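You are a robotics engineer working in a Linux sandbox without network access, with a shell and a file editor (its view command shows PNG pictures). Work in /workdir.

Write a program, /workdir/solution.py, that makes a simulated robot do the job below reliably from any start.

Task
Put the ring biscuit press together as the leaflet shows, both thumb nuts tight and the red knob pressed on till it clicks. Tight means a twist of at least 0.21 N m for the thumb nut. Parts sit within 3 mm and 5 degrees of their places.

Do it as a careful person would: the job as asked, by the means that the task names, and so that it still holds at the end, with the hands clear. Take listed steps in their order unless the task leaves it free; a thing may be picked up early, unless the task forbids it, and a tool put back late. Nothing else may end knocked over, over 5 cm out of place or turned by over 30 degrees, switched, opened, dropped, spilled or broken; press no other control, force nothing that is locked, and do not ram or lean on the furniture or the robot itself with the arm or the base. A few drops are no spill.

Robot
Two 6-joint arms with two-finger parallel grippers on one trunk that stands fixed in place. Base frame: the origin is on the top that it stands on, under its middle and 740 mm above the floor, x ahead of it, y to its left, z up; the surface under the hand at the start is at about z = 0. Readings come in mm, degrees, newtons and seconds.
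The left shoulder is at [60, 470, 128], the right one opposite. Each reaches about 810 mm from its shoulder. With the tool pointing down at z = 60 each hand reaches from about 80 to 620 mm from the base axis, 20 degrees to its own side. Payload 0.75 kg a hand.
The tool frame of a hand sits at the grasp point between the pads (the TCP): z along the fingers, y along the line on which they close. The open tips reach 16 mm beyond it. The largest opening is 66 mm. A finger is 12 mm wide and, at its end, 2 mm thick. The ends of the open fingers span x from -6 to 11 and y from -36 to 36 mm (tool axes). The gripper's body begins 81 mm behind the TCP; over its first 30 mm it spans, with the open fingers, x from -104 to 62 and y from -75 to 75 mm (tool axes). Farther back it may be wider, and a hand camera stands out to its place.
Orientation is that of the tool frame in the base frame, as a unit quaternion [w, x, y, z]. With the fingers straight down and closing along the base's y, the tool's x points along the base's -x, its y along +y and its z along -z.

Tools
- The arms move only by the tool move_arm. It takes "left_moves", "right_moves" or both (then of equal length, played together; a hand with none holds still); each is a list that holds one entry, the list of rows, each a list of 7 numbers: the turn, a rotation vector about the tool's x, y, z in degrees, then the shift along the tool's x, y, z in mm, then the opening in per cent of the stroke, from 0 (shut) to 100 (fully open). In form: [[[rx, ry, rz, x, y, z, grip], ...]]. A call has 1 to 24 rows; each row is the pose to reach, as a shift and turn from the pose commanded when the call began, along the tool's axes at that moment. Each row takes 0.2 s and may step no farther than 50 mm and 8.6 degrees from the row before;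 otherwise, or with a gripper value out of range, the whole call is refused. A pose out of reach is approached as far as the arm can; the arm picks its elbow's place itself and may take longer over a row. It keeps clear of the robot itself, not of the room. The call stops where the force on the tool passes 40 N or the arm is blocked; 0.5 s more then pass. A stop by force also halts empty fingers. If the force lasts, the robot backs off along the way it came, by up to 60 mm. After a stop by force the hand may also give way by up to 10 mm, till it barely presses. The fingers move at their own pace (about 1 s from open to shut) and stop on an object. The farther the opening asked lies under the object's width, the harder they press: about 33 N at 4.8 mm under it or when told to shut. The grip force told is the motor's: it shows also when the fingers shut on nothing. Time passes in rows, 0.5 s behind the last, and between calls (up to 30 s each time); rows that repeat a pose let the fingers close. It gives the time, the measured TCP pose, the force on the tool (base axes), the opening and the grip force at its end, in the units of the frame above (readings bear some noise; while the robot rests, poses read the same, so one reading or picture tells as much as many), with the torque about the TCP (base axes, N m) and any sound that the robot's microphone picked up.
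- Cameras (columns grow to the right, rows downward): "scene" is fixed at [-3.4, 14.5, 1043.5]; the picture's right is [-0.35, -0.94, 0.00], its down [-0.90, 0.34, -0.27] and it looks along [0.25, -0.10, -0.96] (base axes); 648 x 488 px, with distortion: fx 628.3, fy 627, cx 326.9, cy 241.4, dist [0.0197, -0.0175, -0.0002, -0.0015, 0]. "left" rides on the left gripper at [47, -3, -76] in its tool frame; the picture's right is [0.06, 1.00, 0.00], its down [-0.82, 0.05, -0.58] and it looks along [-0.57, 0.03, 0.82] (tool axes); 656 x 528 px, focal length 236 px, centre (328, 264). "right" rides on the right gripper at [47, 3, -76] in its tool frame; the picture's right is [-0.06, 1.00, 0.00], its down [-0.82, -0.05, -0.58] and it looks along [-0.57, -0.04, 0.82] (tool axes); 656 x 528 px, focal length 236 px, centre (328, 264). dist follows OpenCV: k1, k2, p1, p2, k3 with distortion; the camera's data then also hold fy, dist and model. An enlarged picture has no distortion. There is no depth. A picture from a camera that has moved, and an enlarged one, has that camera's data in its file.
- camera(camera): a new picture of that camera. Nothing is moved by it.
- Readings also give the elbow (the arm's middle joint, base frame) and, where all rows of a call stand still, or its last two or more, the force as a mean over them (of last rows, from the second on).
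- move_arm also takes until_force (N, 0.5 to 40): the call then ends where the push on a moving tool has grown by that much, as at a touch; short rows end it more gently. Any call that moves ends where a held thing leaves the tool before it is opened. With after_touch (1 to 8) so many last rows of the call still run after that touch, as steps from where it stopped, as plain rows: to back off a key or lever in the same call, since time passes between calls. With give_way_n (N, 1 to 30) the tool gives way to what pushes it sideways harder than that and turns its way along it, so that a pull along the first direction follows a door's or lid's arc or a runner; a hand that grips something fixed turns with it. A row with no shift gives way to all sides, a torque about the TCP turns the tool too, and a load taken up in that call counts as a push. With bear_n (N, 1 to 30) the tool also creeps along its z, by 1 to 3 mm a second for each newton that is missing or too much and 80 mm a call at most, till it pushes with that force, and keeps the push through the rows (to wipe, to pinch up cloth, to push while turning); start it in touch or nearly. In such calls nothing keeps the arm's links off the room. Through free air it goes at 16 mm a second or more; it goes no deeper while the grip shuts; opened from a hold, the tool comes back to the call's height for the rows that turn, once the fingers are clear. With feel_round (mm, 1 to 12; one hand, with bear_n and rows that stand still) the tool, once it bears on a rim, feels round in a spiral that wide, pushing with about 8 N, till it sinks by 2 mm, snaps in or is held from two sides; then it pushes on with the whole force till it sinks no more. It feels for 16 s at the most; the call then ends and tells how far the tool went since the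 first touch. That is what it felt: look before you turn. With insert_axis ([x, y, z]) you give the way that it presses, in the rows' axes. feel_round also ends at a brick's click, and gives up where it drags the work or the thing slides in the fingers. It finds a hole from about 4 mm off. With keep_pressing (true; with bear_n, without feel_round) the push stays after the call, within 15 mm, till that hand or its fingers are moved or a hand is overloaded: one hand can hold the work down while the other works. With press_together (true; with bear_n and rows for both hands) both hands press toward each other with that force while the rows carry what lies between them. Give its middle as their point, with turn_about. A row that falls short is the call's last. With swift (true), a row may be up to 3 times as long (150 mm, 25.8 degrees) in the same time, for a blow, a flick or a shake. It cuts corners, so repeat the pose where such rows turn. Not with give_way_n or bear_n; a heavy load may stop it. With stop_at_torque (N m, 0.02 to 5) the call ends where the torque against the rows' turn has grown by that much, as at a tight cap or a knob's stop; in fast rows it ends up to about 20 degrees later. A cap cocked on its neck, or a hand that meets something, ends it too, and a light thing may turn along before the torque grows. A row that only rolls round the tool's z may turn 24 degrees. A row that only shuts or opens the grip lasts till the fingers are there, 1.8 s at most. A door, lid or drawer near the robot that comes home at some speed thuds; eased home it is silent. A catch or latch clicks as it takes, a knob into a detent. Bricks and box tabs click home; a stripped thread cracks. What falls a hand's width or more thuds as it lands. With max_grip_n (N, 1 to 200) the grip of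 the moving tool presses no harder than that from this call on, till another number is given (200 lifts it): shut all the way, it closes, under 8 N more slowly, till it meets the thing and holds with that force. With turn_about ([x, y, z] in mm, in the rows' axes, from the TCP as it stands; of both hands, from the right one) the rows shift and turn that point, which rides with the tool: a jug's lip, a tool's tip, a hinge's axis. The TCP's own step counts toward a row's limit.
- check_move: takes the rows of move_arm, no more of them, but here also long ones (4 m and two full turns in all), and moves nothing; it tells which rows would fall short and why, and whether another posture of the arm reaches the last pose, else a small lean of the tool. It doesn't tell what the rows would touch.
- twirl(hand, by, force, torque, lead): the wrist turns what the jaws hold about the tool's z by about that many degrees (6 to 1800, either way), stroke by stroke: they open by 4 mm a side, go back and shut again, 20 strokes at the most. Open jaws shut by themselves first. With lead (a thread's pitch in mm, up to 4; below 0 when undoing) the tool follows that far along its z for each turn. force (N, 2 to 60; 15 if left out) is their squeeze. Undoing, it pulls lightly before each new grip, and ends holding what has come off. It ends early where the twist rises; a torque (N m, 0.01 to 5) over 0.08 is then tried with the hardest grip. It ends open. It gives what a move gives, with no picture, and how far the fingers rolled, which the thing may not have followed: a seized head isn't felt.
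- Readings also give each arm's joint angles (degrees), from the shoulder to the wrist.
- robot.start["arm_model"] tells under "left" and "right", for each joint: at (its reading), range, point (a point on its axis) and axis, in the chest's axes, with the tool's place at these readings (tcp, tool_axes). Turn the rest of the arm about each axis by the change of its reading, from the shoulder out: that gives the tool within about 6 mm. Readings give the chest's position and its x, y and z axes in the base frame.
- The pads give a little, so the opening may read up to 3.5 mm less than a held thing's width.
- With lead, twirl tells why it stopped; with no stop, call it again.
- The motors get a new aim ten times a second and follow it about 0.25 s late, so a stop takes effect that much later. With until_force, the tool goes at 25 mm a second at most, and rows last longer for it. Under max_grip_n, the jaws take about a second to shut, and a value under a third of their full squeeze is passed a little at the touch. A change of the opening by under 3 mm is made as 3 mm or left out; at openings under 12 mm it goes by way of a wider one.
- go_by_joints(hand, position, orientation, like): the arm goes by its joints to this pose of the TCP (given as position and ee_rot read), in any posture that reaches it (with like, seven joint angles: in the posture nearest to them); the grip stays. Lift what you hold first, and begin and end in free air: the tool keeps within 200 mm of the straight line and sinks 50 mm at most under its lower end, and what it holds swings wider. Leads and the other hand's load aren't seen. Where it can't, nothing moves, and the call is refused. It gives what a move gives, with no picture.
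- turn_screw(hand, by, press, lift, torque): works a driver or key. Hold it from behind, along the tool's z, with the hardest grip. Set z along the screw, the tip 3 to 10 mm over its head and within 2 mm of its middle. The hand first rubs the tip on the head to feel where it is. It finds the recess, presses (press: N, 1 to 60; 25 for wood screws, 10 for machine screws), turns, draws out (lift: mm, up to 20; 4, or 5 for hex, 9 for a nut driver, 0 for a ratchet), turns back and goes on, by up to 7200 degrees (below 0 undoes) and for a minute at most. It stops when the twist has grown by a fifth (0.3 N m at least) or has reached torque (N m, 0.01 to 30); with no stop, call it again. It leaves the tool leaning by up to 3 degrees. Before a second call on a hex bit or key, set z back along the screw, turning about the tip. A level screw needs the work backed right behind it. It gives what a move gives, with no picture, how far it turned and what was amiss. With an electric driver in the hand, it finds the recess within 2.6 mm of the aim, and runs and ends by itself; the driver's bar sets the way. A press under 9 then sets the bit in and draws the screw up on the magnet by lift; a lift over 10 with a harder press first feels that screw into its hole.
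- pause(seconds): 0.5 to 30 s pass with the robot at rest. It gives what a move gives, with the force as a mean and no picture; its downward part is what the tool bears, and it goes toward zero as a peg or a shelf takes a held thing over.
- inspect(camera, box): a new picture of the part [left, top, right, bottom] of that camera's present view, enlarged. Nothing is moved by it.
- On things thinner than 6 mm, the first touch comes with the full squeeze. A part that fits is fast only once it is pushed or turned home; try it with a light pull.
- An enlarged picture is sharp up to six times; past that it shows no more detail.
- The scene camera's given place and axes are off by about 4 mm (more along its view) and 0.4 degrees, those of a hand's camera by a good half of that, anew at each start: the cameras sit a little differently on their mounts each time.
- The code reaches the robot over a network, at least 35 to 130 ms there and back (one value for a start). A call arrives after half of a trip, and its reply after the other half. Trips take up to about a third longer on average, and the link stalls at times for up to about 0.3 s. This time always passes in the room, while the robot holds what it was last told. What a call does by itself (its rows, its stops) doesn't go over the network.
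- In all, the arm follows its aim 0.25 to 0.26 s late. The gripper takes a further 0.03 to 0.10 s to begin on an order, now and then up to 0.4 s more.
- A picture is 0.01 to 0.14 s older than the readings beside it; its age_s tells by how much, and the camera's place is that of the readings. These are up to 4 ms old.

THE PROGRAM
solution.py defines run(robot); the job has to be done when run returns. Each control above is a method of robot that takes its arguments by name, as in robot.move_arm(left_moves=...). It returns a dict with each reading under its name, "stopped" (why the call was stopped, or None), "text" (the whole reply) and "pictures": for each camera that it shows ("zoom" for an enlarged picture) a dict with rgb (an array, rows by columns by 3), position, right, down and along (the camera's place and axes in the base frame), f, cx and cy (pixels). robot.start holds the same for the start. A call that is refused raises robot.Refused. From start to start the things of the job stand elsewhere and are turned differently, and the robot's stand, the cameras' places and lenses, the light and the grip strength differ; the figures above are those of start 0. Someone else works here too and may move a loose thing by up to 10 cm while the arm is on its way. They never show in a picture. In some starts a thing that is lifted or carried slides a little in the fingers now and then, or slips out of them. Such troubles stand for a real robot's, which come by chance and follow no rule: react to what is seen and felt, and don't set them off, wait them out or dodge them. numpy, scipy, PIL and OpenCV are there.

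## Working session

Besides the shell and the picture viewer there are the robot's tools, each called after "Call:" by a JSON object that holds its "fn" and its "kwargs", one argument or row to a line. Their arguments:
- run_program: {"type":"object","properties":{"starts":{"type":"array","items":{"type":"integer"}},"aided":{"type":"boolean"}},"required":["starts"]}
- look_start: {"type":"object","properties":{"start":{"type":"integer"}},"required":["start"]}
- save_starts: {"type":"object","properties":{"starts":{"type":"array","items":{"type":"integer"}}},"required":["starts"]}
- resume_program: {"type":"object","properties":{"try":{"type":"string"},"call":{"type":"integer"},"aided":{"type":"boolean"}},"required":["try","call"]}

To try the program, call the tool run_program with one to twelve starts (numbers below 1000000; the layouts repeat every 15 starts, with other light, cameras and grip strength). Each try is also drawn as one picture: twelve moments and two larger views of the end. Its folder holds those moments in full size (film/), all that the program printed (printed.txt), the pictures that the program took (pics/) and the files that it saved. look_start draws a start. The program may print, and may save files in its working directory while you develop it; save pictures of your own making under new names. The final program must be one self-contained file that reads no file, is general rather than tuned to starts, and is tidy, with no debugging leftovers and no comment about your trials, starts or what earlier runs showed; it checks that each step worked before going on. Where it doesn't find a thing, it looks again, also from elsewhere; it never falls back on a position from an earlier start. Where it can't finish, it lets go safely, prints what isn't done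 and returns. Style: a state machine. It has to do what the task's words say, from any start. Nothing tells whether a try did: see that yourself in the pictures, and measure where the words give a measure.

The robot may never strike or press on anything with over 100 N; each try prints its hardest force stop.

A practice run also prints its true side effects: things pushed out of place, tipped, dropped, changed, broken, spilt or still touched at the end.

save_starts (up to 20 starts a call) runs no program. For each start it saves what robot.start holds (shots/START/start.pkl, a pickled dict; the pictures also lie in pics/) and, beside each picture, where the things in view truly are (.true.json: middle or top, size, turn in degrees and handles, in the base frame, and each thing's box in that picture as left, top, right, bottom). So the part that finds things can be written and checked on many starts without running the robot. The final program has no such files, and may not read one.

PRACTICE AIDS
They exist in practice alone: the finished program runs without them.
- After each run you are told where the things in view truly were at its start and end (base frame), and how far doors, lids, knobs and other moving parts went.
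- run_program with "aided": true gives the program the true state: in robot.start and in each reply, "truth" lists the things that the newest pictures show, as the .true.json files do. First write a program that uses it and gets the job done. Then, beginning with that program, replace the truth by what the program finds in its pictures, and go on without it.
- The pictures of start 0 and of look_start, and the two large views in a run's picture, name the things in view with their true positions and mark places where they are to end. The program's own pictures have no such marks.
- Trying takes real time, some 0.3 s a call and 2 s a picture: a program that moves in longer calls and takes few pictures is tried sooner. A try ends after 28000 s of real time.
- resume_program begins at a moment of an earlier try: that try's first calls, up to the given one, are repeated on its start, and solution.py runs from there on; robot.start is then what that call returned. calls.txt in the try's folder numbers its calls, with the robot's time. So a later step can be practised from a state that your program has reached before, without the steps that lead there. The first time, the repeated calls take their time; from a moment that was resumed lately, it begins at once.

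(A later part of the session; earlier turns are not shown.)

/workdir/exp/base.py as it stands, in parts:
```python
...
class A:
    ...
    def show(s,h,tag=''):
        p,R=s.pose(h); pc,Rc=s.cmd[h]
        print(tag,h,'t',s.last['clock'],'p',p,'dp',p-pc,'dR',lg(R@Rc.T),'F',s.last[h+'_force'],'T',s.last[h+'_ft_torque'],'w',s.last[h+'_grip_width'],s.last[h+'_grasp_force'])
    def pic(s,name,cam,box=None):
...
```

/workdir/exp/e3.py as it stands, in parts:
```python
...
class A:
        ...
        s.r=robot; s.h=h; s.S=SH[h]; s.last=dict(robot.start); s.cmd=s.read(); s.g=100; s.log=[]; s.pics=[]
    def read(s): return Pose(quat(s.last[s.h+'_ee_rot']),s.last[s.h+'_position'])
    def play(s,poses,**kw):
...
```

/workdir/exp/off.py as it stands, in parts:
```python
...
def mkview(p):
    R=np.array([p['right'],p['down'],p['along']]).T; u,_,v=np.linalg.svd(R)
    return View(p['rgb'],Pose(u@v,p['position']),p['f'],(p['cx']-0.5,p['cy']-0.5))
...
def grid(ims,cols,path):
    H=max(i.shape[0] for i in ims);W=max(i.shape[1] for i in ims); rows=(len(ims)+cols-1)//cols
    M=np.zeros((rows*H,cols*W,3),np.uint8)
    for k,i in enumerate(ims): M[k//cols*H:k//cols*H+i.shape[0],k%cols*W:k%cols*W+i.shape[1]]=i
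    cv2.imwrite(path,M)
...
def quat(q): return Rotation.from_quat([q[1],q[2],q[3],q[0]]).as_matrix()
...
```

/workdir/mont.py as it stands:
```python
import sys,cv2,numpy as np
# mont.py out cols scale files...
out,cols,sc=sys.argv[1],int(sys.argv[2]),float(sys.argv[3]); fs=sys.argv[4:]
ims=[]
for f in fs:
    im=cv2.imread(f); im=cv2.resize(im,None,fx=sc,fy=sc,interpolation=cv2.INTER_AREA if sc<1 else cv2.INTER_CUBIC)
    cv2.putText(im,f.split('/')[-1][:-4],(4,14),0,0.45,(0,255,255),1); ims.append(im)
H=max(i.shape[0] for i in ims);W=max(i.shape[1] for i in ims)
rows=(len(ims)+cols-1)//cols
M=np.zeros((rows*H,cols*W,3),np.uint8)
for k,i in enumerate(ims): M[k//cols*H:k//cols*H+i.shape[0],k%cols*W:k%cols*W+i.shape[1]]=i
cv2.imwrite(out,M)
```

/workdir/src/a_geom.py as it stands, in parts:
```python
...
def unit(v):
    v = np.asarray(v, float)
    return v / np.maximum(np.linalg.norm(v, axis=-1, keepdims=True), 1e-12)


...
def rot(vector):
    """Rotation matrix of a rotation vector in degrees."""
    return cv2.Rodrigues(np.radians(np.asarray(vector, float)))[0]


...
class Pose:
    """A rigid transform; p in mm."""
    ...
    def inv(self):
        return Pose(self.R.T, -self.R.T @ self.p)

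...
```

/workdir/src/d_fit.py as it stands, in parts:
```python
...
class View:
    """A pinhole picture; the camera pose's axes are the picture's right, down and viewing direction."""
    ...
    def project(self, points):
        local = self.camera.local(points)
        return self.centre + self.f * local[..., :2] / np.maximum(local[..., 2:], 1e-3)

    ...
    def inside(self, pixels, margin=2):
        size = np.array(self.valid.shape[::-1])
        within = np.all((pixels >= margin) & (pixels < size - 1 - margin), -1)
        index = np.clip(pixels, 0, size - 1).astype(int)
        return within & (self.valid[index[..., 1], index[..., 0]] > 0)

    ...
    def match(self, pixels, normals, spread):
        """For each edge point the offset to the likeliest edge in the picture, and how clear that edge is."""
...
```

View /workdir/start0/pics/000_scene.png

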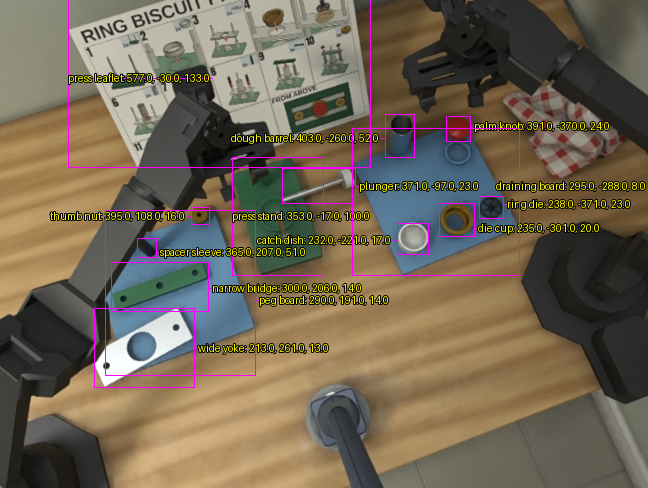

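```bash
cd /workdir; ls runs/003_start4/pics runs/005_start10 runs/005_start2 runs/006_start14 view; cat shots/0/pics/000_scene.true.json | head -c 5000
```

```text
runs/003_start4/pics:
000_left.json
000_left.png
000_right.json
000_right.png
000_scene.json
000_scene.png
001_zoom.json
001_zoom.png
002_zoom.json
002_zoom.png
003_zoom.json
003_zoom.png
004_zoom.json
004_zoom.png
005_zoom.json
005_zoom.png
006_zoom.json
006_zoom.png
007_zoom.json
007_zoom.png
008_zoom.json
008_zoom.png

runs/005_start10:
calls.txt
film
film.png
fing_half.png
fing_open.png
fing_shut.png
log.pkl
p0_dish.png
p10_nut.png
p11_knob.png
p1_yoke.png
p2_cup.png
p3_die.png
p4_barrel.png
p5_plunger.png
p6_sleeve.png
p7_sleeve.png
p8_bridge.png
p9_nut.png
pics
printed.txt
sc_stand.png
sl0.png
sl1.png
sl2.png
sl3.png
sl4.png
sl5.png
sl6.png
sl7.png
sl8.png
solution.py
sr0.png
sr1.png
sr2.png
sr3.png
sr4.png
sr5.png
sr6.png
sr7.png
sr8.png

runs/005_start2:
calls.txt
film
film.png
fing_half.png
fing_open.png
fing_shut.png
log.pkl
p0_dish.png
p10_nut.png
p11_knob.png
p1_yoke.png
p2_cup.png
p3_die.png
p4_barrel.png
p5_plunger.png
p6_sleeve.png
p7_sleeve.png
p8_bridge.png
p9_nut.png
pics
printed.txt
sc_stand.png
sl0.png
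sl1.png
sl2.png
sl3.png
sl4.png
sl5.png
sl6.png
sl7.png
sl8.png
solution.py
sr0.png
sr1.png
sr2.png
sr3.png
sr4.png
sr5.png
sr6.png
sr7.png
sr8.png

runs/006_start14:
calls.txt
film
film.png
log.pkl
p0_0170_stand.png
p0_030_stand.png
p0_1170_stand.png
p0_130_stand.png
p0_2170_stand.png
p0_230_stand.png
p0_3170_stand.png
p0_330_stand.png
p10_0_nut.png
p10_1_nut.png
p10_2_nut.png
p11_1_nut.png
p11_2_nut.png
p12_1_knob.png
p12_2_knob.png
p1_0_dish.png
p1_2_dish.png
p2_0_yoke.png
p2_1_yoke.png
p2_2_yoke.png
p3_0_cup.png
p4_2_die.png
p5_0_barrel.png
p5_1_barrel.png
p5_2_barrel.png
p6_0_plunger.png
p6_2_plunger.png
p7_0_sleeve.png
p7_1_sleeve.png
p7_2_sleeve.png
p8_0_sleeve.png
p8_1_sleeve.png
p8_2_sleeve.png
p9_0_bridge.png
p9_1_bridge.png
p9_2_bridge.png
pics
printed.txt
solution.py

view:
a.png
b.png
m0.png
m1.png
m2.png
m3.png
{"time_s": 0.0, "things": [{"name": "press stand", "centre": [353.0, -17.0, 100.0], "size": [190.0, 110.0, 200.0], "yaw": -3.0, "tilt": 0, "foot_top_z": [0.0, 200.0], "box": [232, 157, 323, 275]}, {"name": "catch dish", "centre": [232.0, -221.0, 17.0], "size": [50.0, 50.0, 18.0], "yaw": -88.0, "tilt": 0, "foot_top_z": [8.0, 26.0], "box": [397, 223, 428, 254]}, {"name": "wide yoke", "centre": [213.0, 261.0, 13.0], "size": [156.0, 58.0, 10.0], "yaw": -80.0, "tilt": 0, "foot_top_z": [8.0, 18.0], "box": [94, 308, 194, 387]}, {"name": "die cup", "centre": [235.0, -301.0, 20.0], "size": [56.0, 56.0, 23.0], "yaw": -88.0, "tilt": 0, "foot_top_z": [8.0, 31.0], "box": [439, 203, 474, 236]}, {"name": "ring die", "centre": [238.0, -371.0, 23.0], "size": [40.0, 40.0, 30.0], "yaw": -88.0, "tilt": 0, "foot_top_z": [8.0, 38.0], "box": [479, 196, 503, 218]}, {"name": "dough barrel", "centre": [403.0, -260.0, 52.0], "size": [40.0, 40.0, 88.0], "yaw": 73.0, "tilt": 0,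 "foot_top_z": [8.0, 96.0], "box": [385, 114, 414, 157]}, {"name": "plunger", "centre": [371.0, -97.0, 23.0], "size": [34.0, 34.0, 128.0], "yaw": -6.0, "tilt": 84, "foot_top_z": [-7.0, 53.0], "box": [282, 168, 355, 203]}, {"name": "spacer sleeve", "centre": [364.0, 267.0, 51.0], "size": [18.0, 18.0, 85.0], "yaw": -89.0, "tilt": 0, "foot_top_z": [8.0, 93.0]}, {"name": "spacer sleeve", "centre": [365.0, 207.0, 51.0], "size": [18.0, 18.0, 85.0], "yaw": -89.0, "tilt": 0, "foot_top_z": [8.0, 93.0], "box": [137, 238, 156, 257]}, {"name": "narrow bridge", "centre": [300.0, 206.0, 14.0], "size": [156.0, 30.0, 12.0], "yaw": -89.0, "tilt": 0, "foot_top_z": [8.0, 20.0], "box": [111, 262, 208, 311]}, {"name": "thumb nut", "centre": [431.0, 219.0, 8.0], "size": [28.0, 28.0, 16.0], "yaw": -6.0, "tilt": 0, "foot_top_z": [0.0, 16.0]}, {"name": "thumb nut", "centre": [395.0, 108.0, 16.0], "size": [28.0, 28.0, 16.0], "yaw": 163.0, "tilt": 0, "foot_top_z": [8.0, 24.0], "box": [191, 207, 209, 224]}, {"name": "palm knob", "centre": [391.0, -370.0, 24.0], "size": [42.0, 42.0, 32.0], "yaw": -174.0, "tilt": 0, "foot_top_z": [8.0, 40.0], "box": [446, 116, 470, 141]}, {"name": "draining board", "centre": [295.0, -288.0, 8.0], "size": [220.0, 220.0, 16.0], "yaw": -88.0, "tilt": 0, "foot_top_z": [0.0, 16.0], "box": [352, 128, 519, 275]}, {"name": "press leaflet", "centre": [577.0, -30.0, 133.0], "size": [420.0, 193.0, 265.0], "yaw": -90.0, "tilt": 0, "foot_top_z": [0.0, 265.0], "box": [68, -9, 370, 167]}, {"name": "peg board", "centre": [290.0, 191.0, 14.0], "size": [220.0, 220.0, 28.0], "yaw": -89.0, "tilt": 0, "foot_top_z": [0.0, 28.0], "box": [105, 210, 255, 375]}]}
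```

```bash
cd /workdir; python mont.py view/m0.png 3 1 shots/{0,1,2,3,4,5}/pics/000_scene.png; python mont.py view/m1.png 3 1 shots/{6,7,8,9,10,11}/pics/000_scene.png;  python mont.py view/m2.png 3 1 shots/{12,13,14}/pics/000_scene.png; python mont.py view/m3.png 3 1 runs/003_start4/pics/00{1,2,3,4,5,6}_zoom.png
```

```text
(no output)
```

View /workdir/view/m3.png

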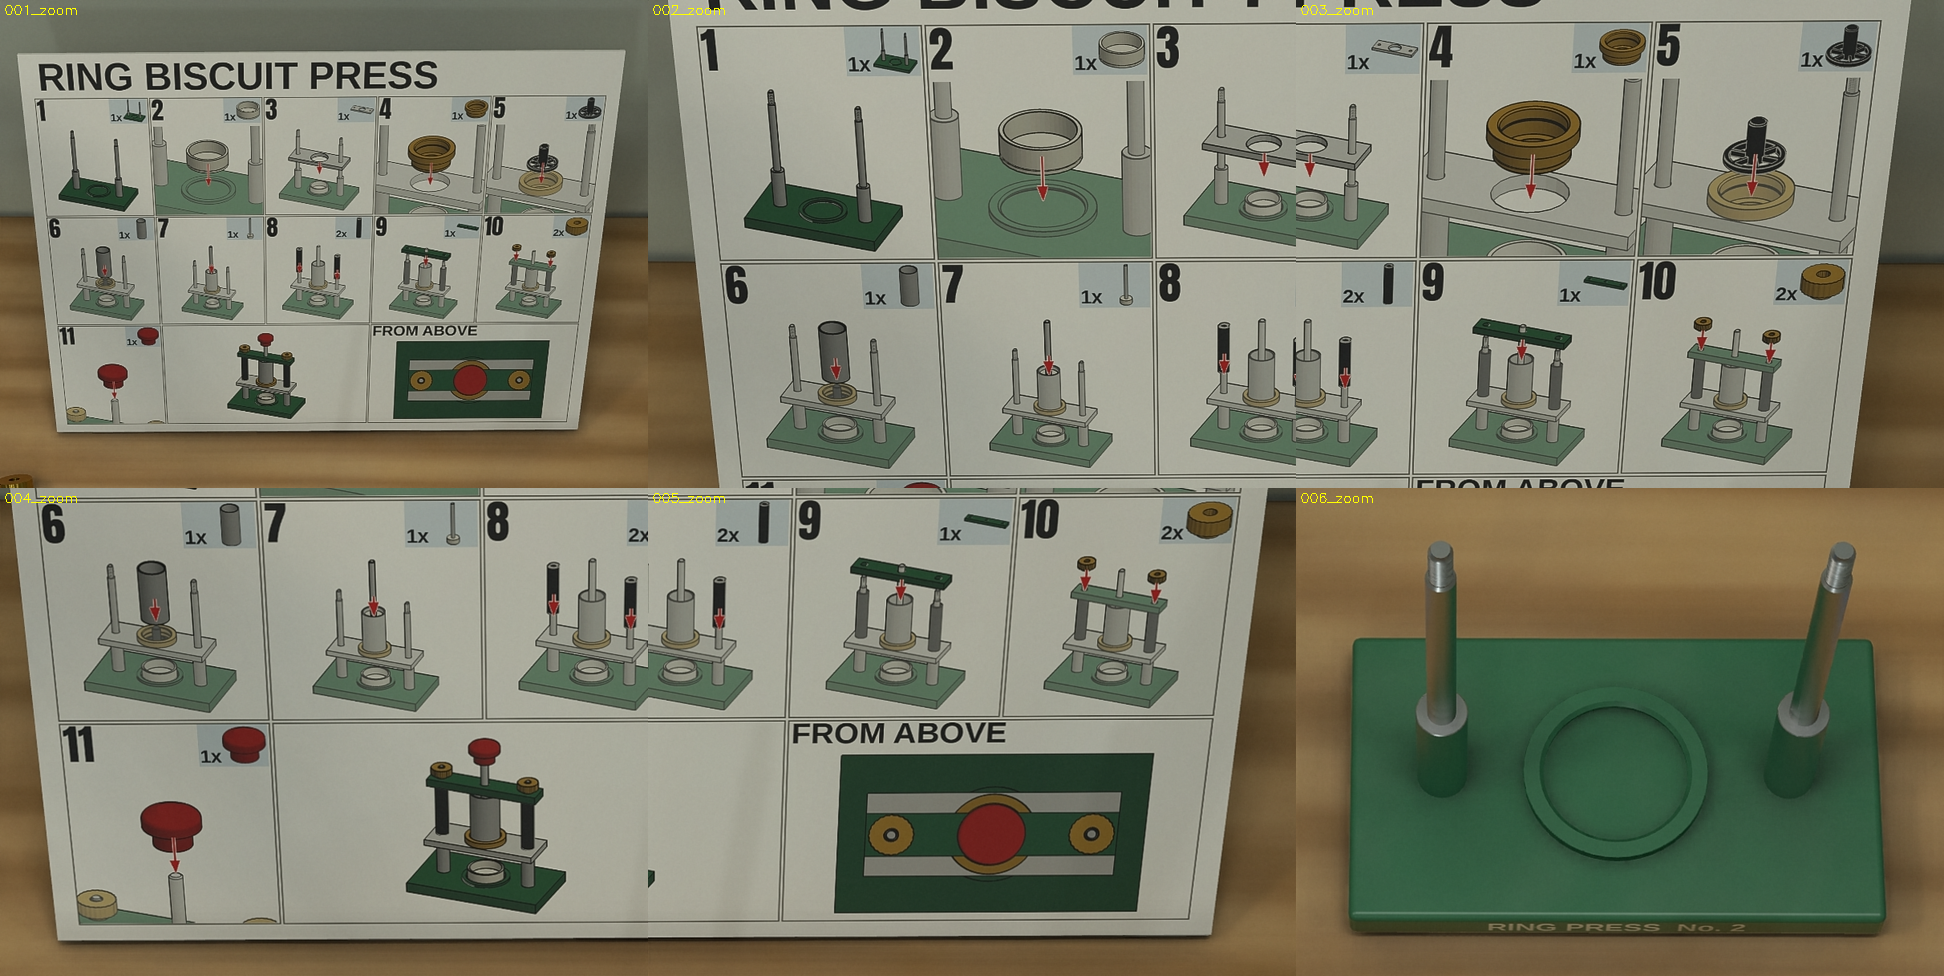

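View /workdir/view/m0.png

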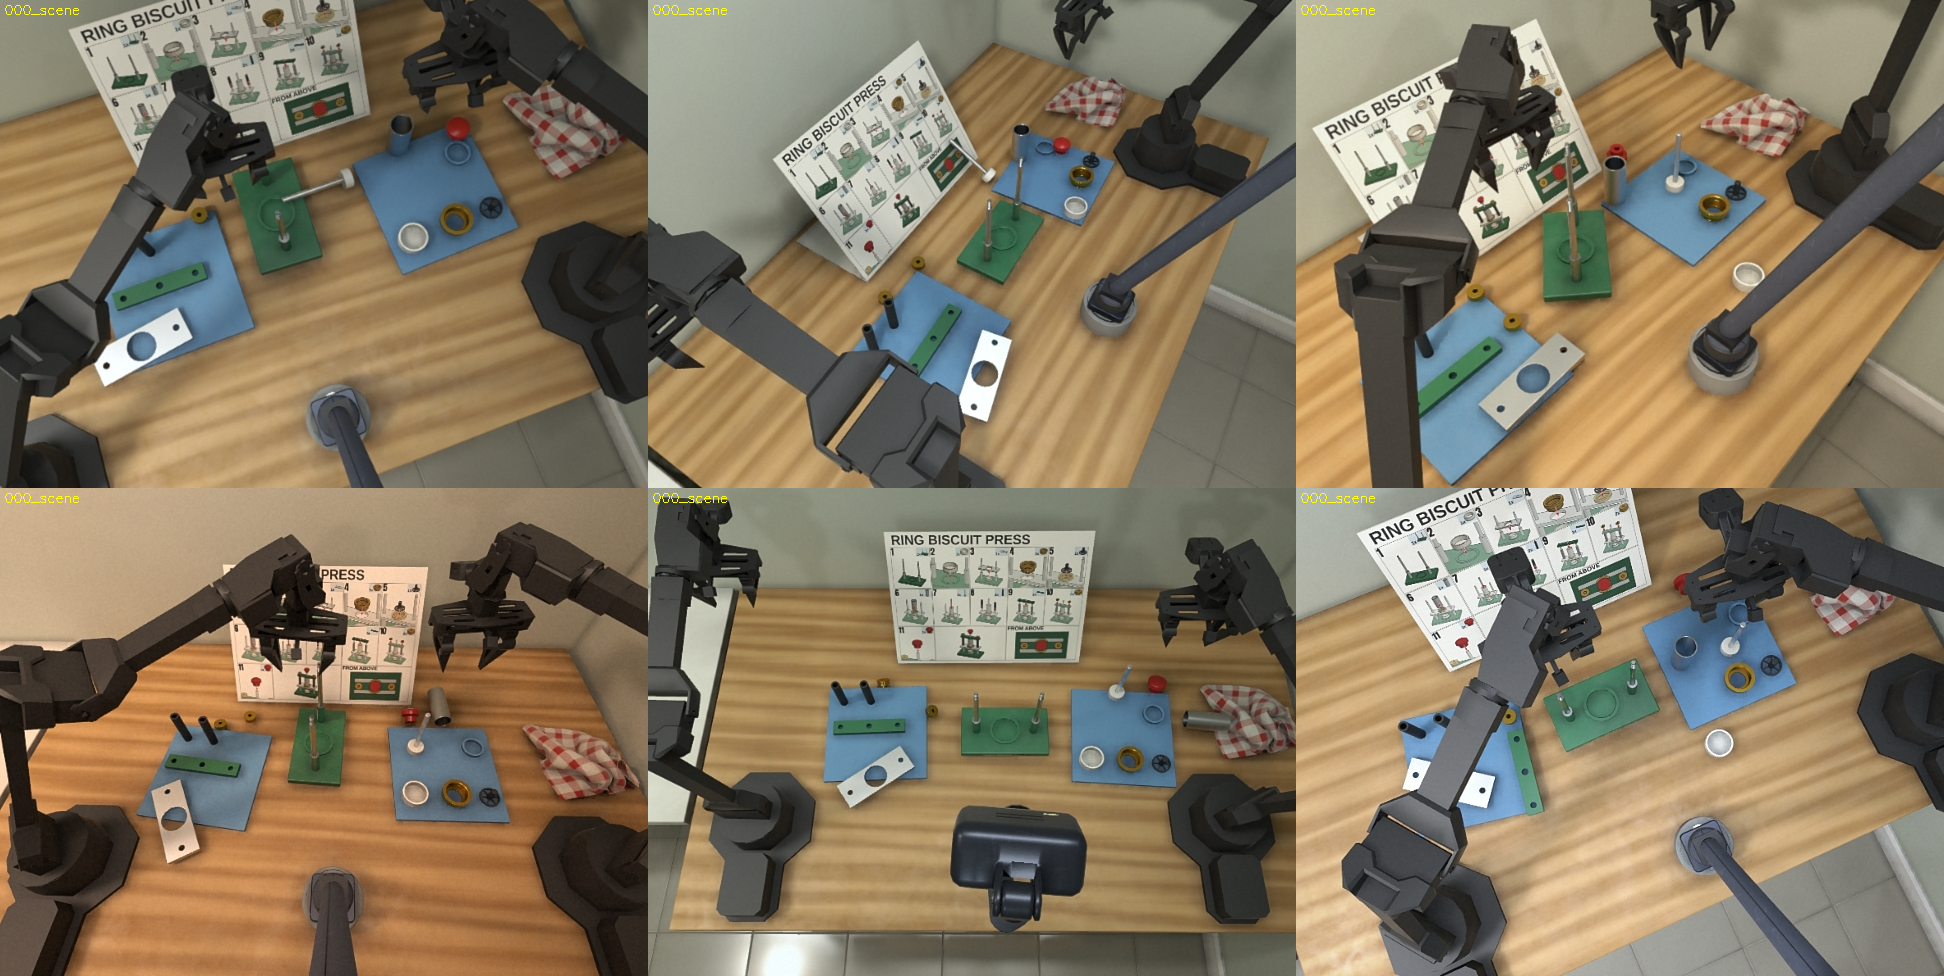

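View /workdir/view/m1.png

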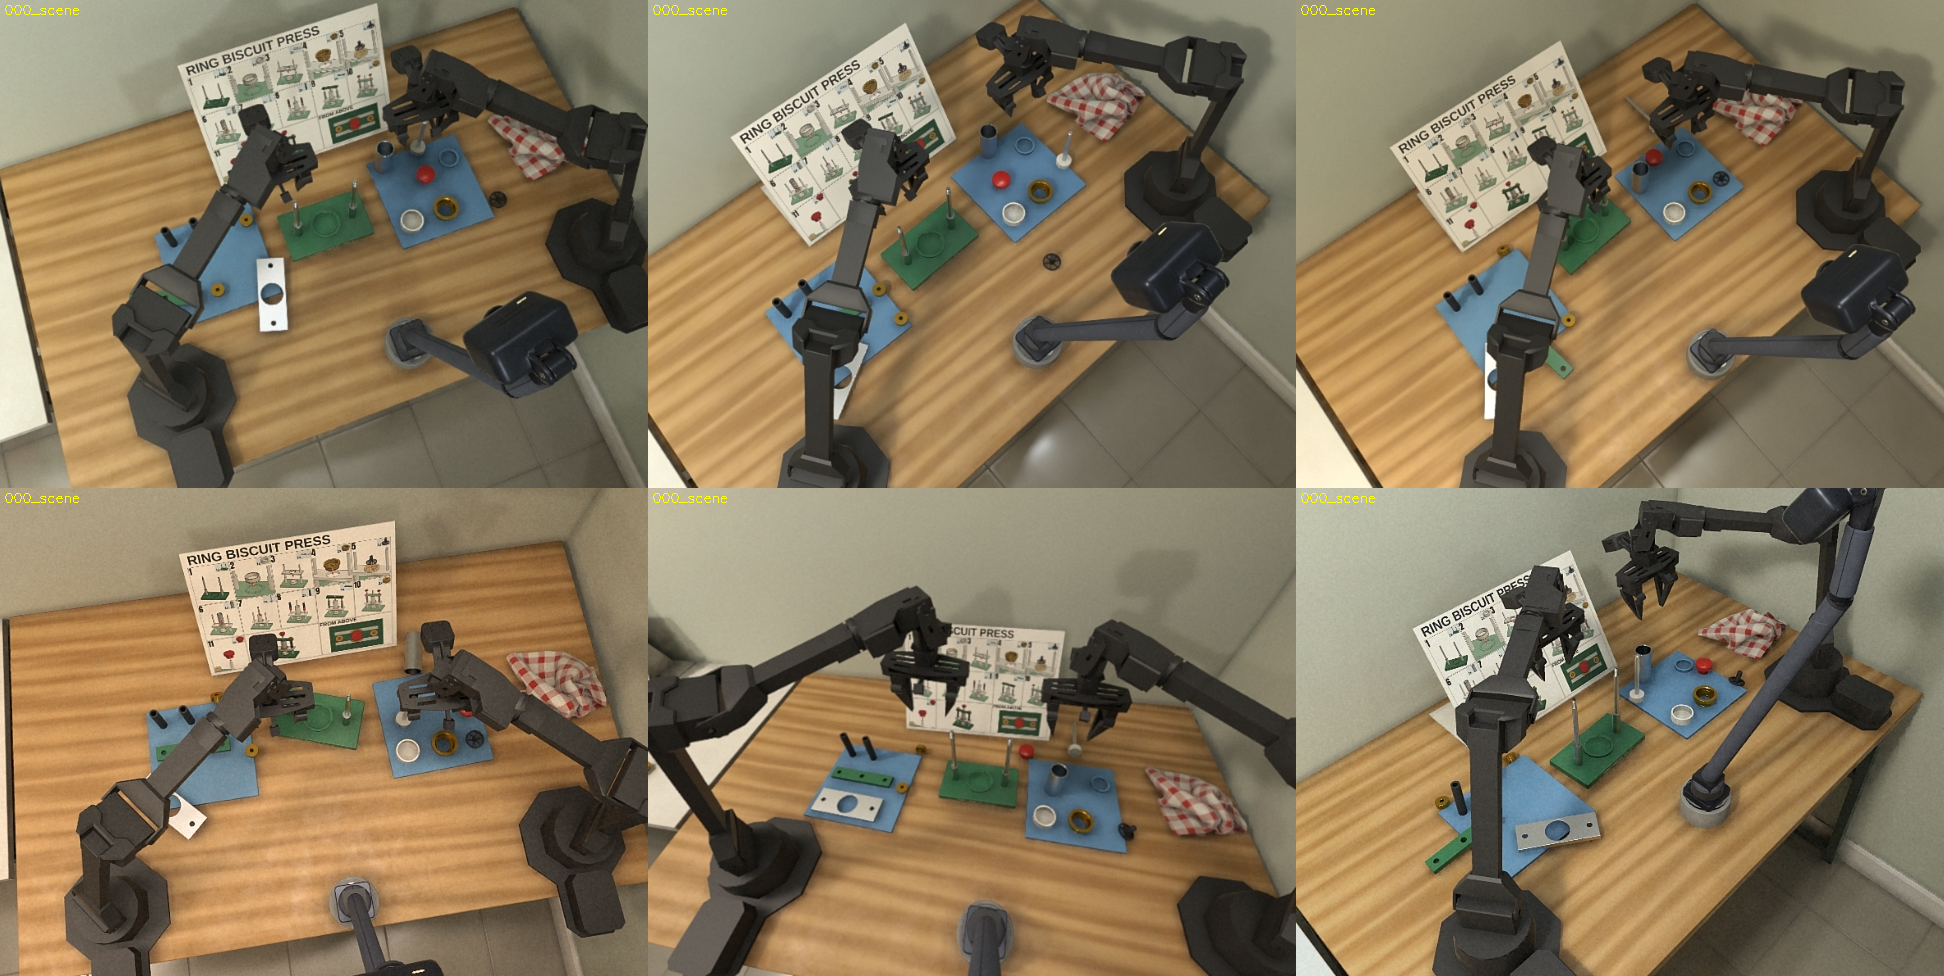

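```bash
cd /workdir; python mont.py view/m0.png 3 1 runs/005_start10/fing_{open,half,shut}.png shots/{1,2}/pics/000_right.png shots/3/pics/000_left.png; python mont.py view/m1.png 3 1 runs/006_start14/{p3_0_cup,p4_2_die,p6_0_plunger,p10_0_nut,p12_1_knob,p0_0170_stand}.png
python - <<'E'
import json,numpy as np
for s in range(15):
    T=json.load(open(f'shots/{s}/pics/000_scene.true.json'))['things']
    st=[t for t in T if t['name']=='press stand'][0]; lf=[t for t in T if 'leaflet' in t['name']][0]
    c=np.array(st['centre'][:2]); a=np.radians(st['yaw']); d=62*np.array([np.cos(a),np.sin(a)])
    f=lambda p:[int(np.hypot(p[0]-60,p[1]-y)) for y in(470,-470)]
    print(s,c,st['yaw'],'L,R',f(c),f(c+d),f(c-d),'leaf',lf['centre'],lf['yaw'])
E
```

```text
0 [353. -17.] -3.0 L,R [568, 539] [605, 572] [536, 511] leaf [577.0, -30.0, 133.0] -90.0Traceback (most recent call last):
  File "<stdin>", line 4, in <module>
IndexError: list index out of range
```

View /workdir/view/m0.png

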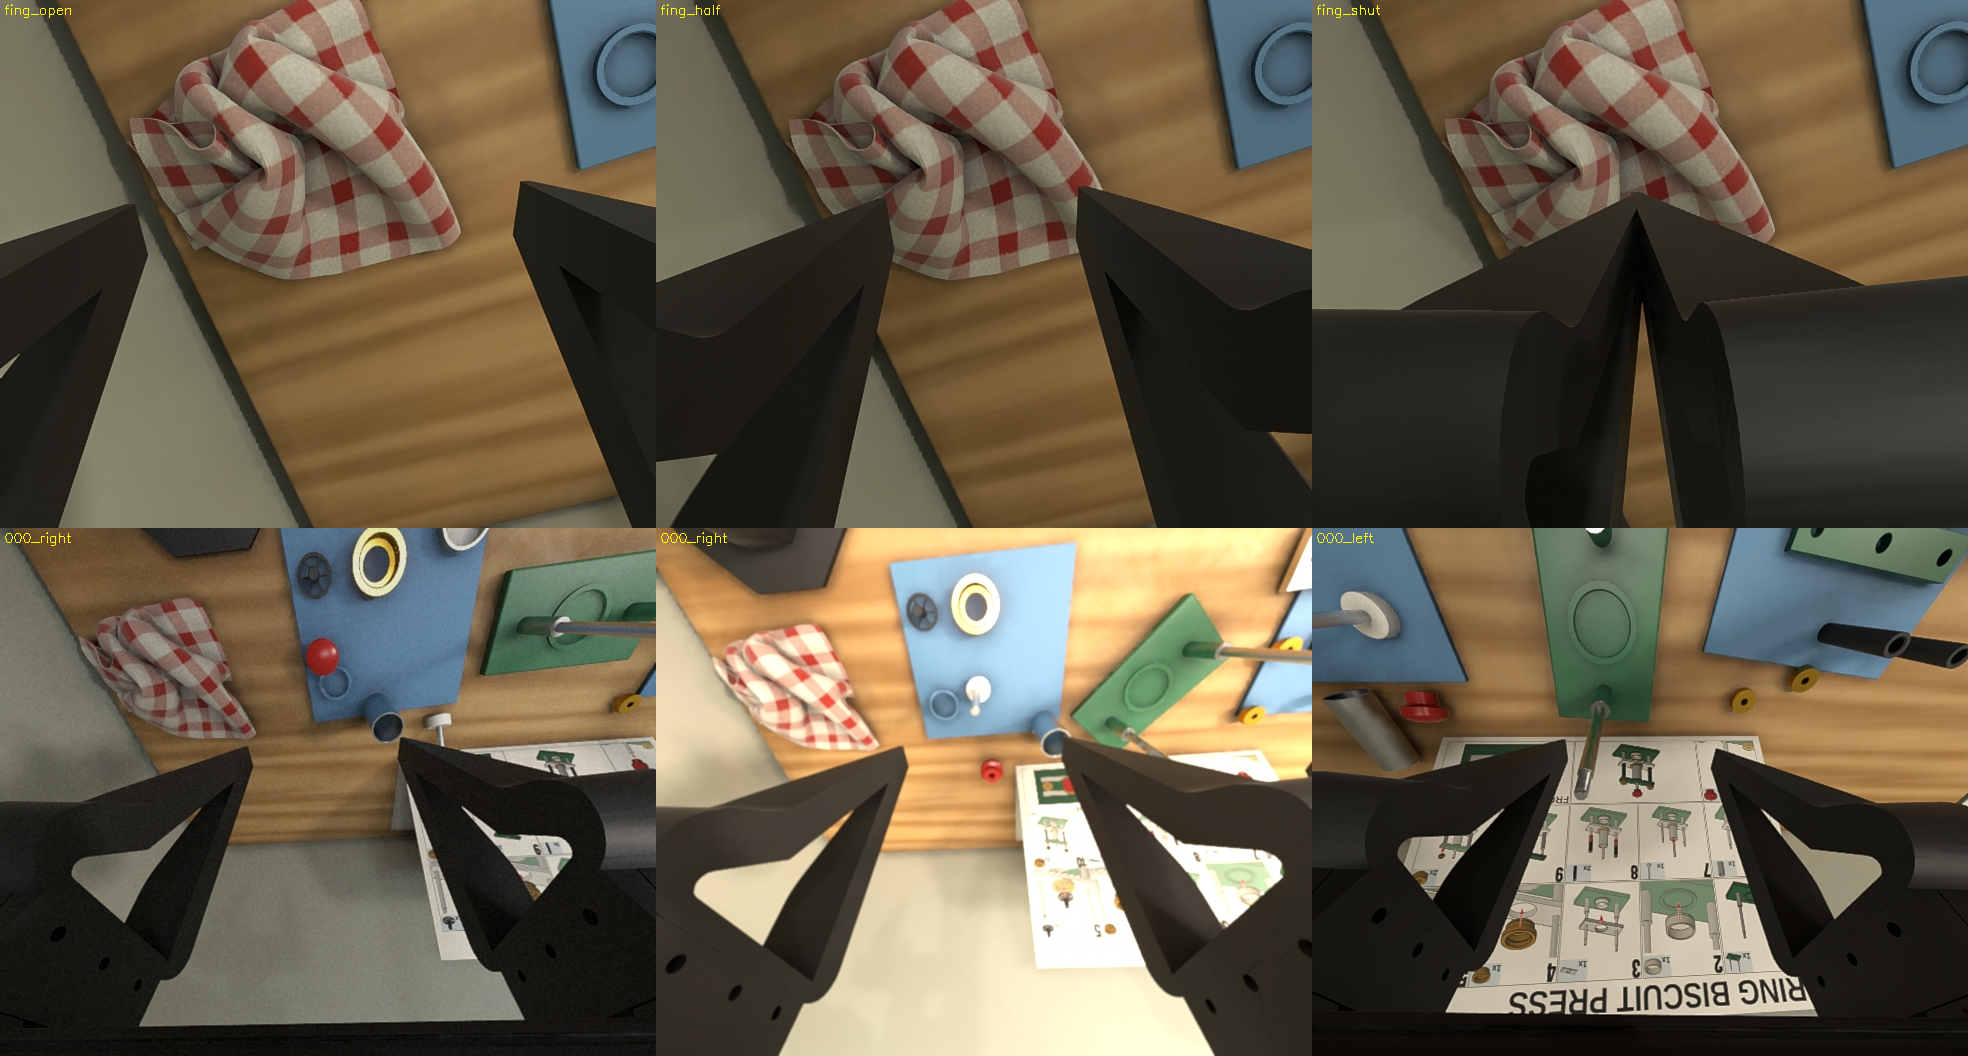

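View /workdir/view/m1.png

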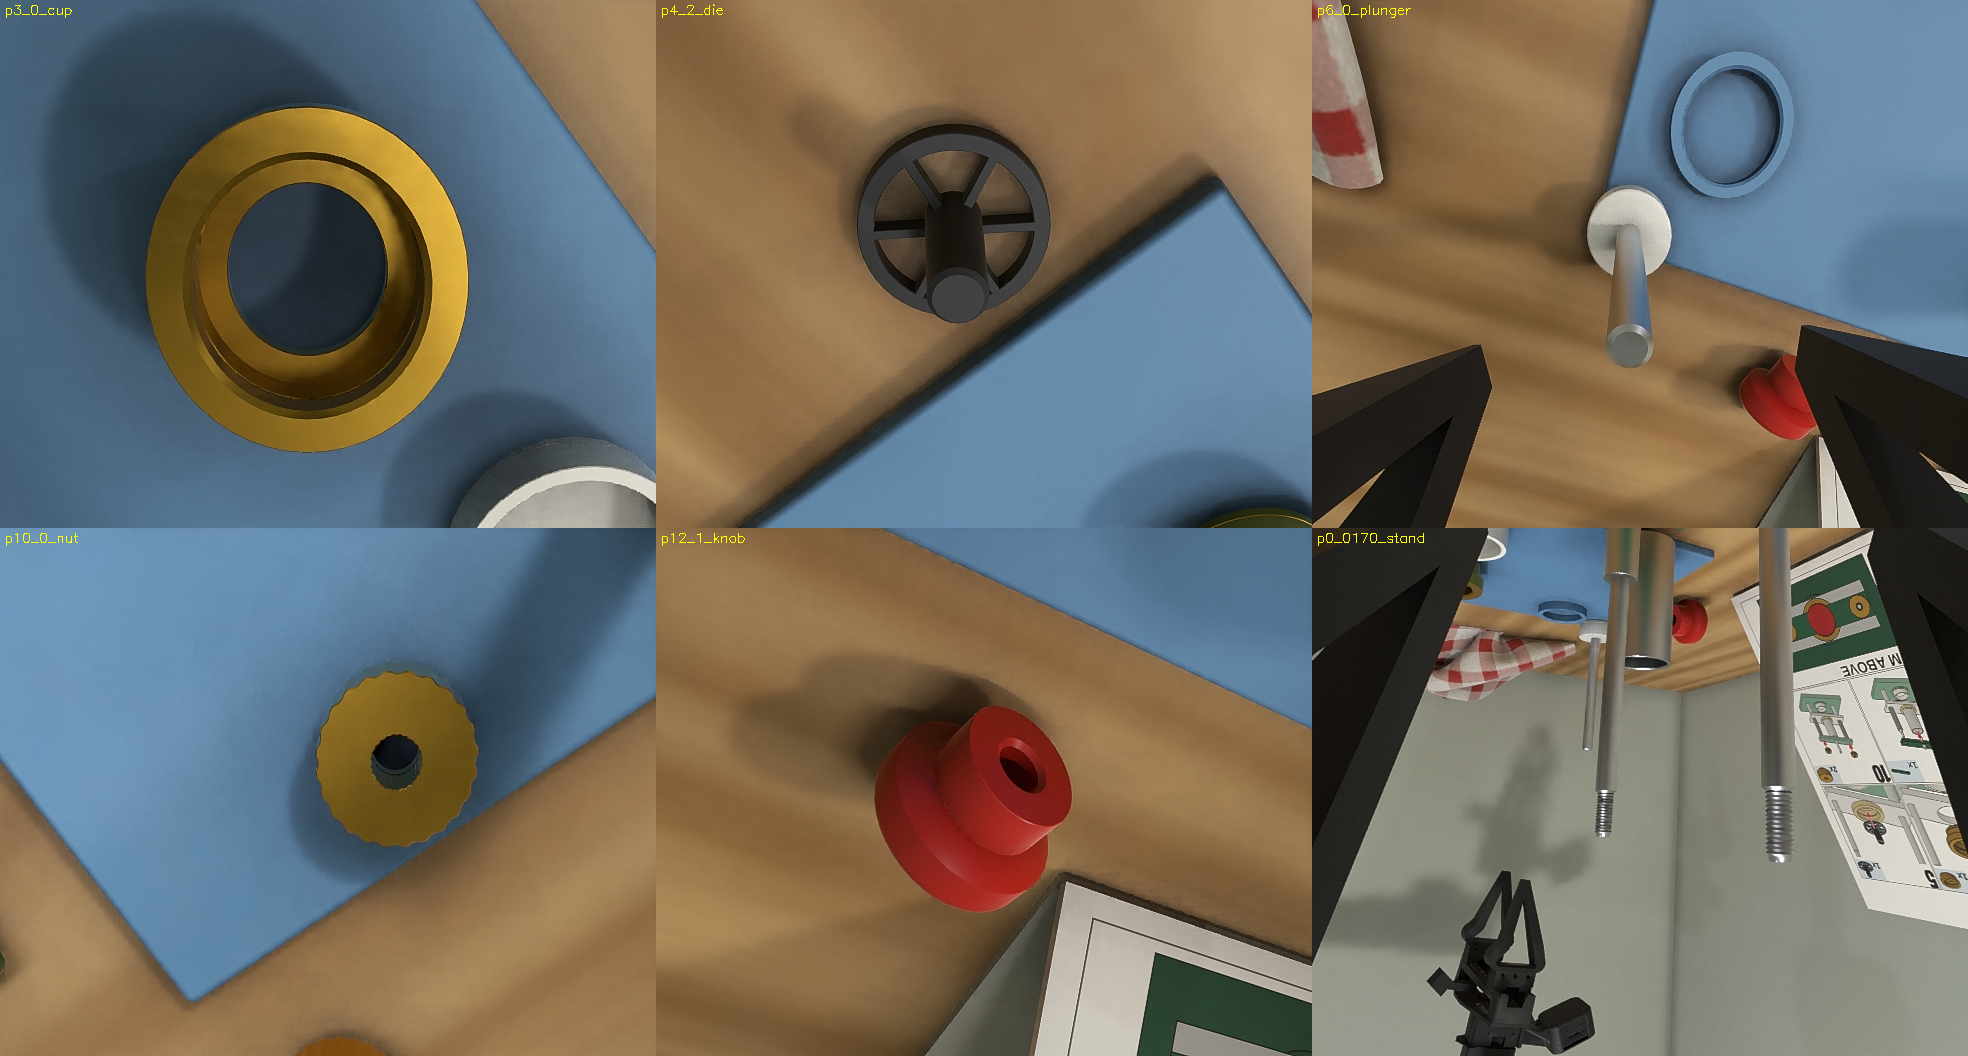

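```bash
cd /workdir; python - <<'E'
import json,numpy as np,cv2
for s in range(15):
    T=json.load(open(f'shots/{s}/pics/000_scene.true.json'))['things']
    st=[t for t in T if t['name']=='press stand'][0]; lf=([t for t in T if 'leaflet' in t['name']]+[dict(centre=None,yaw=None)])[0]
    c=np.array(st['centre'][:2]); a=np.radians(st['yaw']); d=62*np.array([np.cos(a),np.sin(a)])
    f=lambda p:[int(np.hypot(p[0]-60,p[1]-y)) for y in(470,-470)]
    print(s,c,st['yaw'],'L,R',f(c),f(c+d),f(c-d),'leaf',lf['centre'],lf['yaw'])
im=cv2.imread('runs/006_start14/p0_0170_stand.png')[240:345,430:500]
cv2.imwrite('view/a.png',cv2.resize(im,None,fx=8,fy=8,interpolation=cv2.INTER_CUBIC))
E
cat runs/006_start14/calls.txt | head -20; tail -5 runs/006_start14/calls.txt
```

```text
0 [353. -17.] -3.0 L,R [568, 539] [605, 572] [536, 511] leaf [577.0, -30.0, 133.0] -90.0
1 [257. -44.] -89.0 L,R [550, 469] [609, 414] [492, 525] leaf None None
2 [310.  -1.] -42.0 L,R [533, 531] [591, 520] [475, 549] leaf [527.0, 20.0, 133.0] -90.0
3 [312.  37.] 177.0 L,R [500, 566] [469, 544] [537, 593] leaf [532.0, 29.0, 133.0] -90.0
4 [257. -30.] -90.0 L,R [537, 482] [595, 426] [480, 539] leaf None None
5 [307.  62.] -89.0 L,R [476, 586] [531, 531] [424, 642] leaf [581.0, 89.0, 133.0] -89.0
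6 [307.  70.] -90.0 L,R [470, 593] [523, 538] [418, 650] leaf [576.0, 48.0, 133.0] -89.0
7 [313.  26.] -89.0 L,R [511, 556] [566, 502] [457, 612] leaf [581.0, 15.0, 133.0] -90.0
8 [394.  24.] -85.0 L,R [557, 596] [610, 549] [505, 645] leaf [628.0, 59.0, 133.0] -90.0
9 [395.  12.] -109.0 L,R [567, 586] [604, 527] [534, 646] leaf [631.0, 22.0, 133.0] -89.0
10 [317.  51.] -91.0 L,R [491, 580] [544, 525] [440, 637] leaf [579.0, 84.0, 133.0] -89.0
11 [261.  42.] -85.0 L,R [472, 550] [531, 495] [415, 606] leaf [527.0, 20.0, 133.0] -90.0
12 [266.  14.] -89.0 L,R [500, 526] [557, 470] [444, 583] leaf [527.0, 20.0, 133.0] -90.0
13 [358.  72.] 162.0 L,R [497, 618] [447, 609] [549, 633] leaf [578.0, 71.0, 133.0] -90.0
14 [307.  20.] -90.0 L,R [513, 548] [568, 494] [459, 604] leaf [577.0, 20.0, 133.0] -90.0
1 1.5 s move_arm
2 5.4 s move_arm
3 6.7 s move_arm
4 9.0 s move_arm
5 9.1 s camera
6 12.8 s move_arm
7 13.0 s inspect
8 13.2 s inspect
9 17.9 s move_arm
10 19.0 s move_arm
11 19.1 s inspect
12 19.4 s inspect
13 24.1 s move_arm
14 27.9 s move_arm
15 28.1 s inspect
16 28.3 s inspect
17 32.6 s move_arm
18 32.8 s inspect
19 33.0 s inspect
20 36.5 s move_arm
98 150.8 s move_arm
99 151.9 s move_arm
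100 152.7 s move_arm
101 153.8 s move_arm
102 154.8 s move_arm
```

View /workdir/view/a.png

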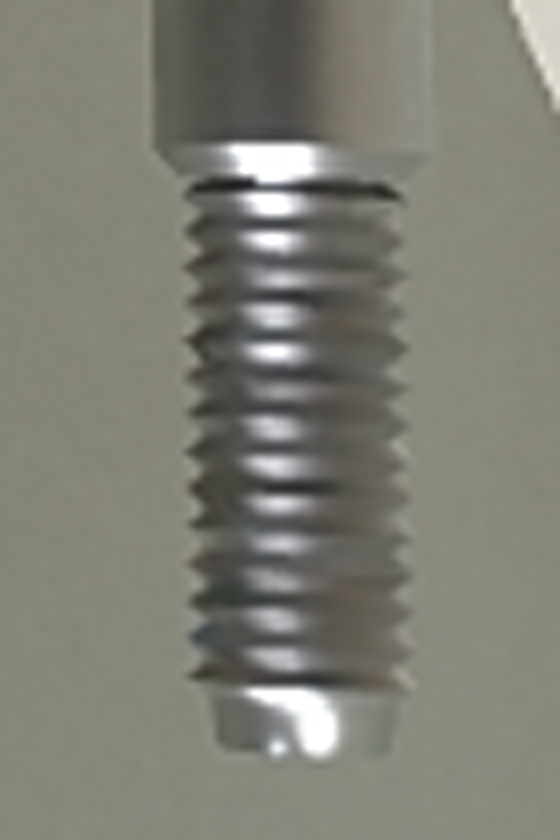

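```bash
cd /workdir; cat > /tmp/fing.py <<'E'
exec(open('/workdir/exp/off.py').read())
from scipy.optimize import least_squares
obs=[]
for s in range(15):
    st=pickle.load(open(f'shots/{s}/start.pkl','rb'))
    for h in('left','right'):
        v=mkview(st['pictures'][h]); T=Pose(quat(st[h+'_ee_rot']),st[h+'_position'])
        v.camera=T.inv()@v.camera; obs.append([v,st[h+'_grip_width'],(s,h)])
        if s<2: print(h,v.camera.p,v.camera.R.T.round(4).tolist(),v.f,v.centre)
for s in(10,2):
    L=pickle.load(open(f'runs/005_start{s}/log.pkl','rb'))
    for p in L:
        if p['name'].startswith('fing'):
            print(p.keys()); r=p['read']; h=p['cam']
            v=mkview(p); T=Pose(quat(r[h+'_ee_rot']),r[h+'_position']); v.camera=T.inv()@v.camera
            print(p['name'],v.camera.p,r[h+'_grip_width'])
            if 'shut' not in p['name']: obs.append([v,r[h+'_grip_width'],(s,h)])
keys=sorted(set(o[2] for o in obs))
def lines(g,w):
    zt,x0,x1,d0,d1,X0,X1,Y0,Y1=g; out=[]
    for side in(1,-1):
        f=lambda x,y,z:np.array([x,side*(w/2+y),z])
        def seg(a,b,t0,t1,n): return a+np.outer(np.linspace(t0,t1,n),b-a),b-a
        out+=[seg(f(x1,d1,zt),f(X1,Y1,-33),0.03,0.5,14),seg(f(x0,d0,zt),f(x1,d0,zt),0.15,0.85,6),seg(f(x0,d0,zt),f(X0,Y0,-33),0.05,0.9,14)]
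    return np.concatenate([o[0] for o in out]),np.concatenate([np.tile(unit(o[1]),(len(o[0]),1)) for o in out])
x=np.concatenate([[16,-2.5,7.5,0,2,-23,21,4.3,27],np.zeros(6*len(keys))])
def pix(x,o):
    k=9+6*keys.index(o[2]); m=Pose(rot(x[k+3:k+6]),x[k:k+3]); P,t=lines(x[:9],o[1]); c=o[0].camera
    v=View(o[0].rgb,c@m,o[0].f,o[0].centre); return v.project(P),v.project(P+0.05*t)
for spread in(5,3,2,1.5,1):
    M=[]
    for o in obs:
        u,u2=pix(x,o); a=unit(u2-u); n=np.stack([-a[:,1],a[:,0]],1); off,cl=o[0].match(u,n,spread*o[0].f/236); M.append((u+n*off[:,None],n,cl*o[0].inside(u)))
    x0=x.copy()
    def res(x):
        r=[np.sum((pix(x,o)[0]-m[0])*m[1],1)*m[2]/0.5 for o,m in zip(obs,M)]
        return np.concatenate(r+[(x[9:].reshape(-1,6)/[1.3,1.3,1.8,.15,.15,.15]).ravel(),(x[:9]-[16,-2.5,7.5,0,2,-23,21,4.3,27])/[3,3,3,1,1,3,3,1,2]])
    x=least_squares(res,x,loss='soft_l1',max_nfev=4).x
    print(x[:9],np.median(np.abs(res(x))))
print(x[9:].reshape(-1,6).std(0),x[9:].reshape(-1,6).mean(0))
ims=[]
for o in obs[2:4]+obs[-4:]:
    im=o[0].rgb[:,:,::-1].copy(); im=(255*(im/255.)**0.6).astype(np.uint8)
    for u in pix(x,o)[0]: cv2.circle(im,(int(u[0]*16),int(u[1]*16)),20,(255,0,255),-1,cv2.LINE_AA,4)
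    ims.append(im)
grid(ims,3,'view/a.png')
E
time python /tmp/fing.py
```

```text
left [ 46.1   -2.89 -75.17] [[0.0606, 0.9982, 0.001], [-0.8167, 0.0502, -0.5749], [-0.5739, 0.034, 0.8183]] 235.7 [327.5 263.5]
right [ 46.39   2.94 -74.75] [[-0.0607, 0.9982, 0.0013], [-0.817, -0.049, -0.5745], [-0.5734, -0.0359, 0.8185]] 235.7 [327.5 263.5]
left [ 46.59  -3.53 -75.25] [[0.0599, 0.9982, 0.0011], [-0.8156, 0.0496, -0.5764], [-0.5755, 0.0336, 0.8171]] 235.7 [327.5 263.5]
right [ 46.8    2.7  -74.74] [[-0.0597, 0.9982, 0.0006], [-0.815, -0.0484, -0.5774], [-0.5764, -0.0349, 0.8164]] 235.7 [327.5 263.5]
dict_keys(['position', 'right', 'down', 'along', 'f', 'cx', 'cy', 'age_s', 'rgb', 'name', 'cam', 'read', 'truth'])
fing_open [ 47.34   2.16 -75.36] 65.9
dict_keys(['position', 'right', 'down', 'along', 'f', 'cx', 'cy', 'age_s', 'rgb', 'name', 'cam', 'read', 'truth'])
fing_half [ 47.12   3.17 -74.93] 33.0
dict_keys(['position', 'right', 'down', 'along', 'f', 'cx', 'cy', 'age_s', 'rgb', 'name', 'cam', 'read', 'truth'])
fing_shut [ 47.12   3.04 -74.88] 0.0
dict_keys(['position', 'right', 'down', 'along', 'f', 'cx', 'cy', 'age_s', 'rgb', 'name', 'cam', 'read', 'truth'])
fing_open [ 46.7    1.31 -75.38] 66.1
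dict_keys(['position', 'right', 'down', 'along', 'f', 'cx', 'cy', 'age_s', 'rgb', 'name', 'cam', 'read', 'truth'])
fing_half [ 46.93   2.26 -75.07] 33.1
dict_keys(['position', 'right', 'down', 'along', 'f', 'cx', 'cy', 'age_s', 'rgb', 'name', 'cam', 'read', 'truth'])
fing_shut [ 47.07   2.25 -74.98] 0.0
[ 16.41  -1.94   7.87   0.28   2.07 -22.53  20.2    5.56  26.85] 2.882784789766848
[ 16.88  -1.41   8.28  -0.12   2.16 -22.06  18.93   6.41  26.58] 1.614192355210621
[ 16.81  -1.07   8.61   0.06   2.31 -21.64  17.99   6.24  26.37] 0.8103392802630363
[ 16.64  -1.11   8.68   0.06   2.41 -21.12  18.06   6.08  26.41] 0.5804129544844362
[ 16.64  -1.11   8.68   0.06   2.41 -21.12  18.06   6.08  26.41] 0.5105321974689548
[0.36 0.37 0.68 0.39 0.47 0.38] [ 0.04  0.02  0.05 -0.04  0.1  -0.19]
real	0m40.803s
user	0m41.005s
sys	0m1.614s
```

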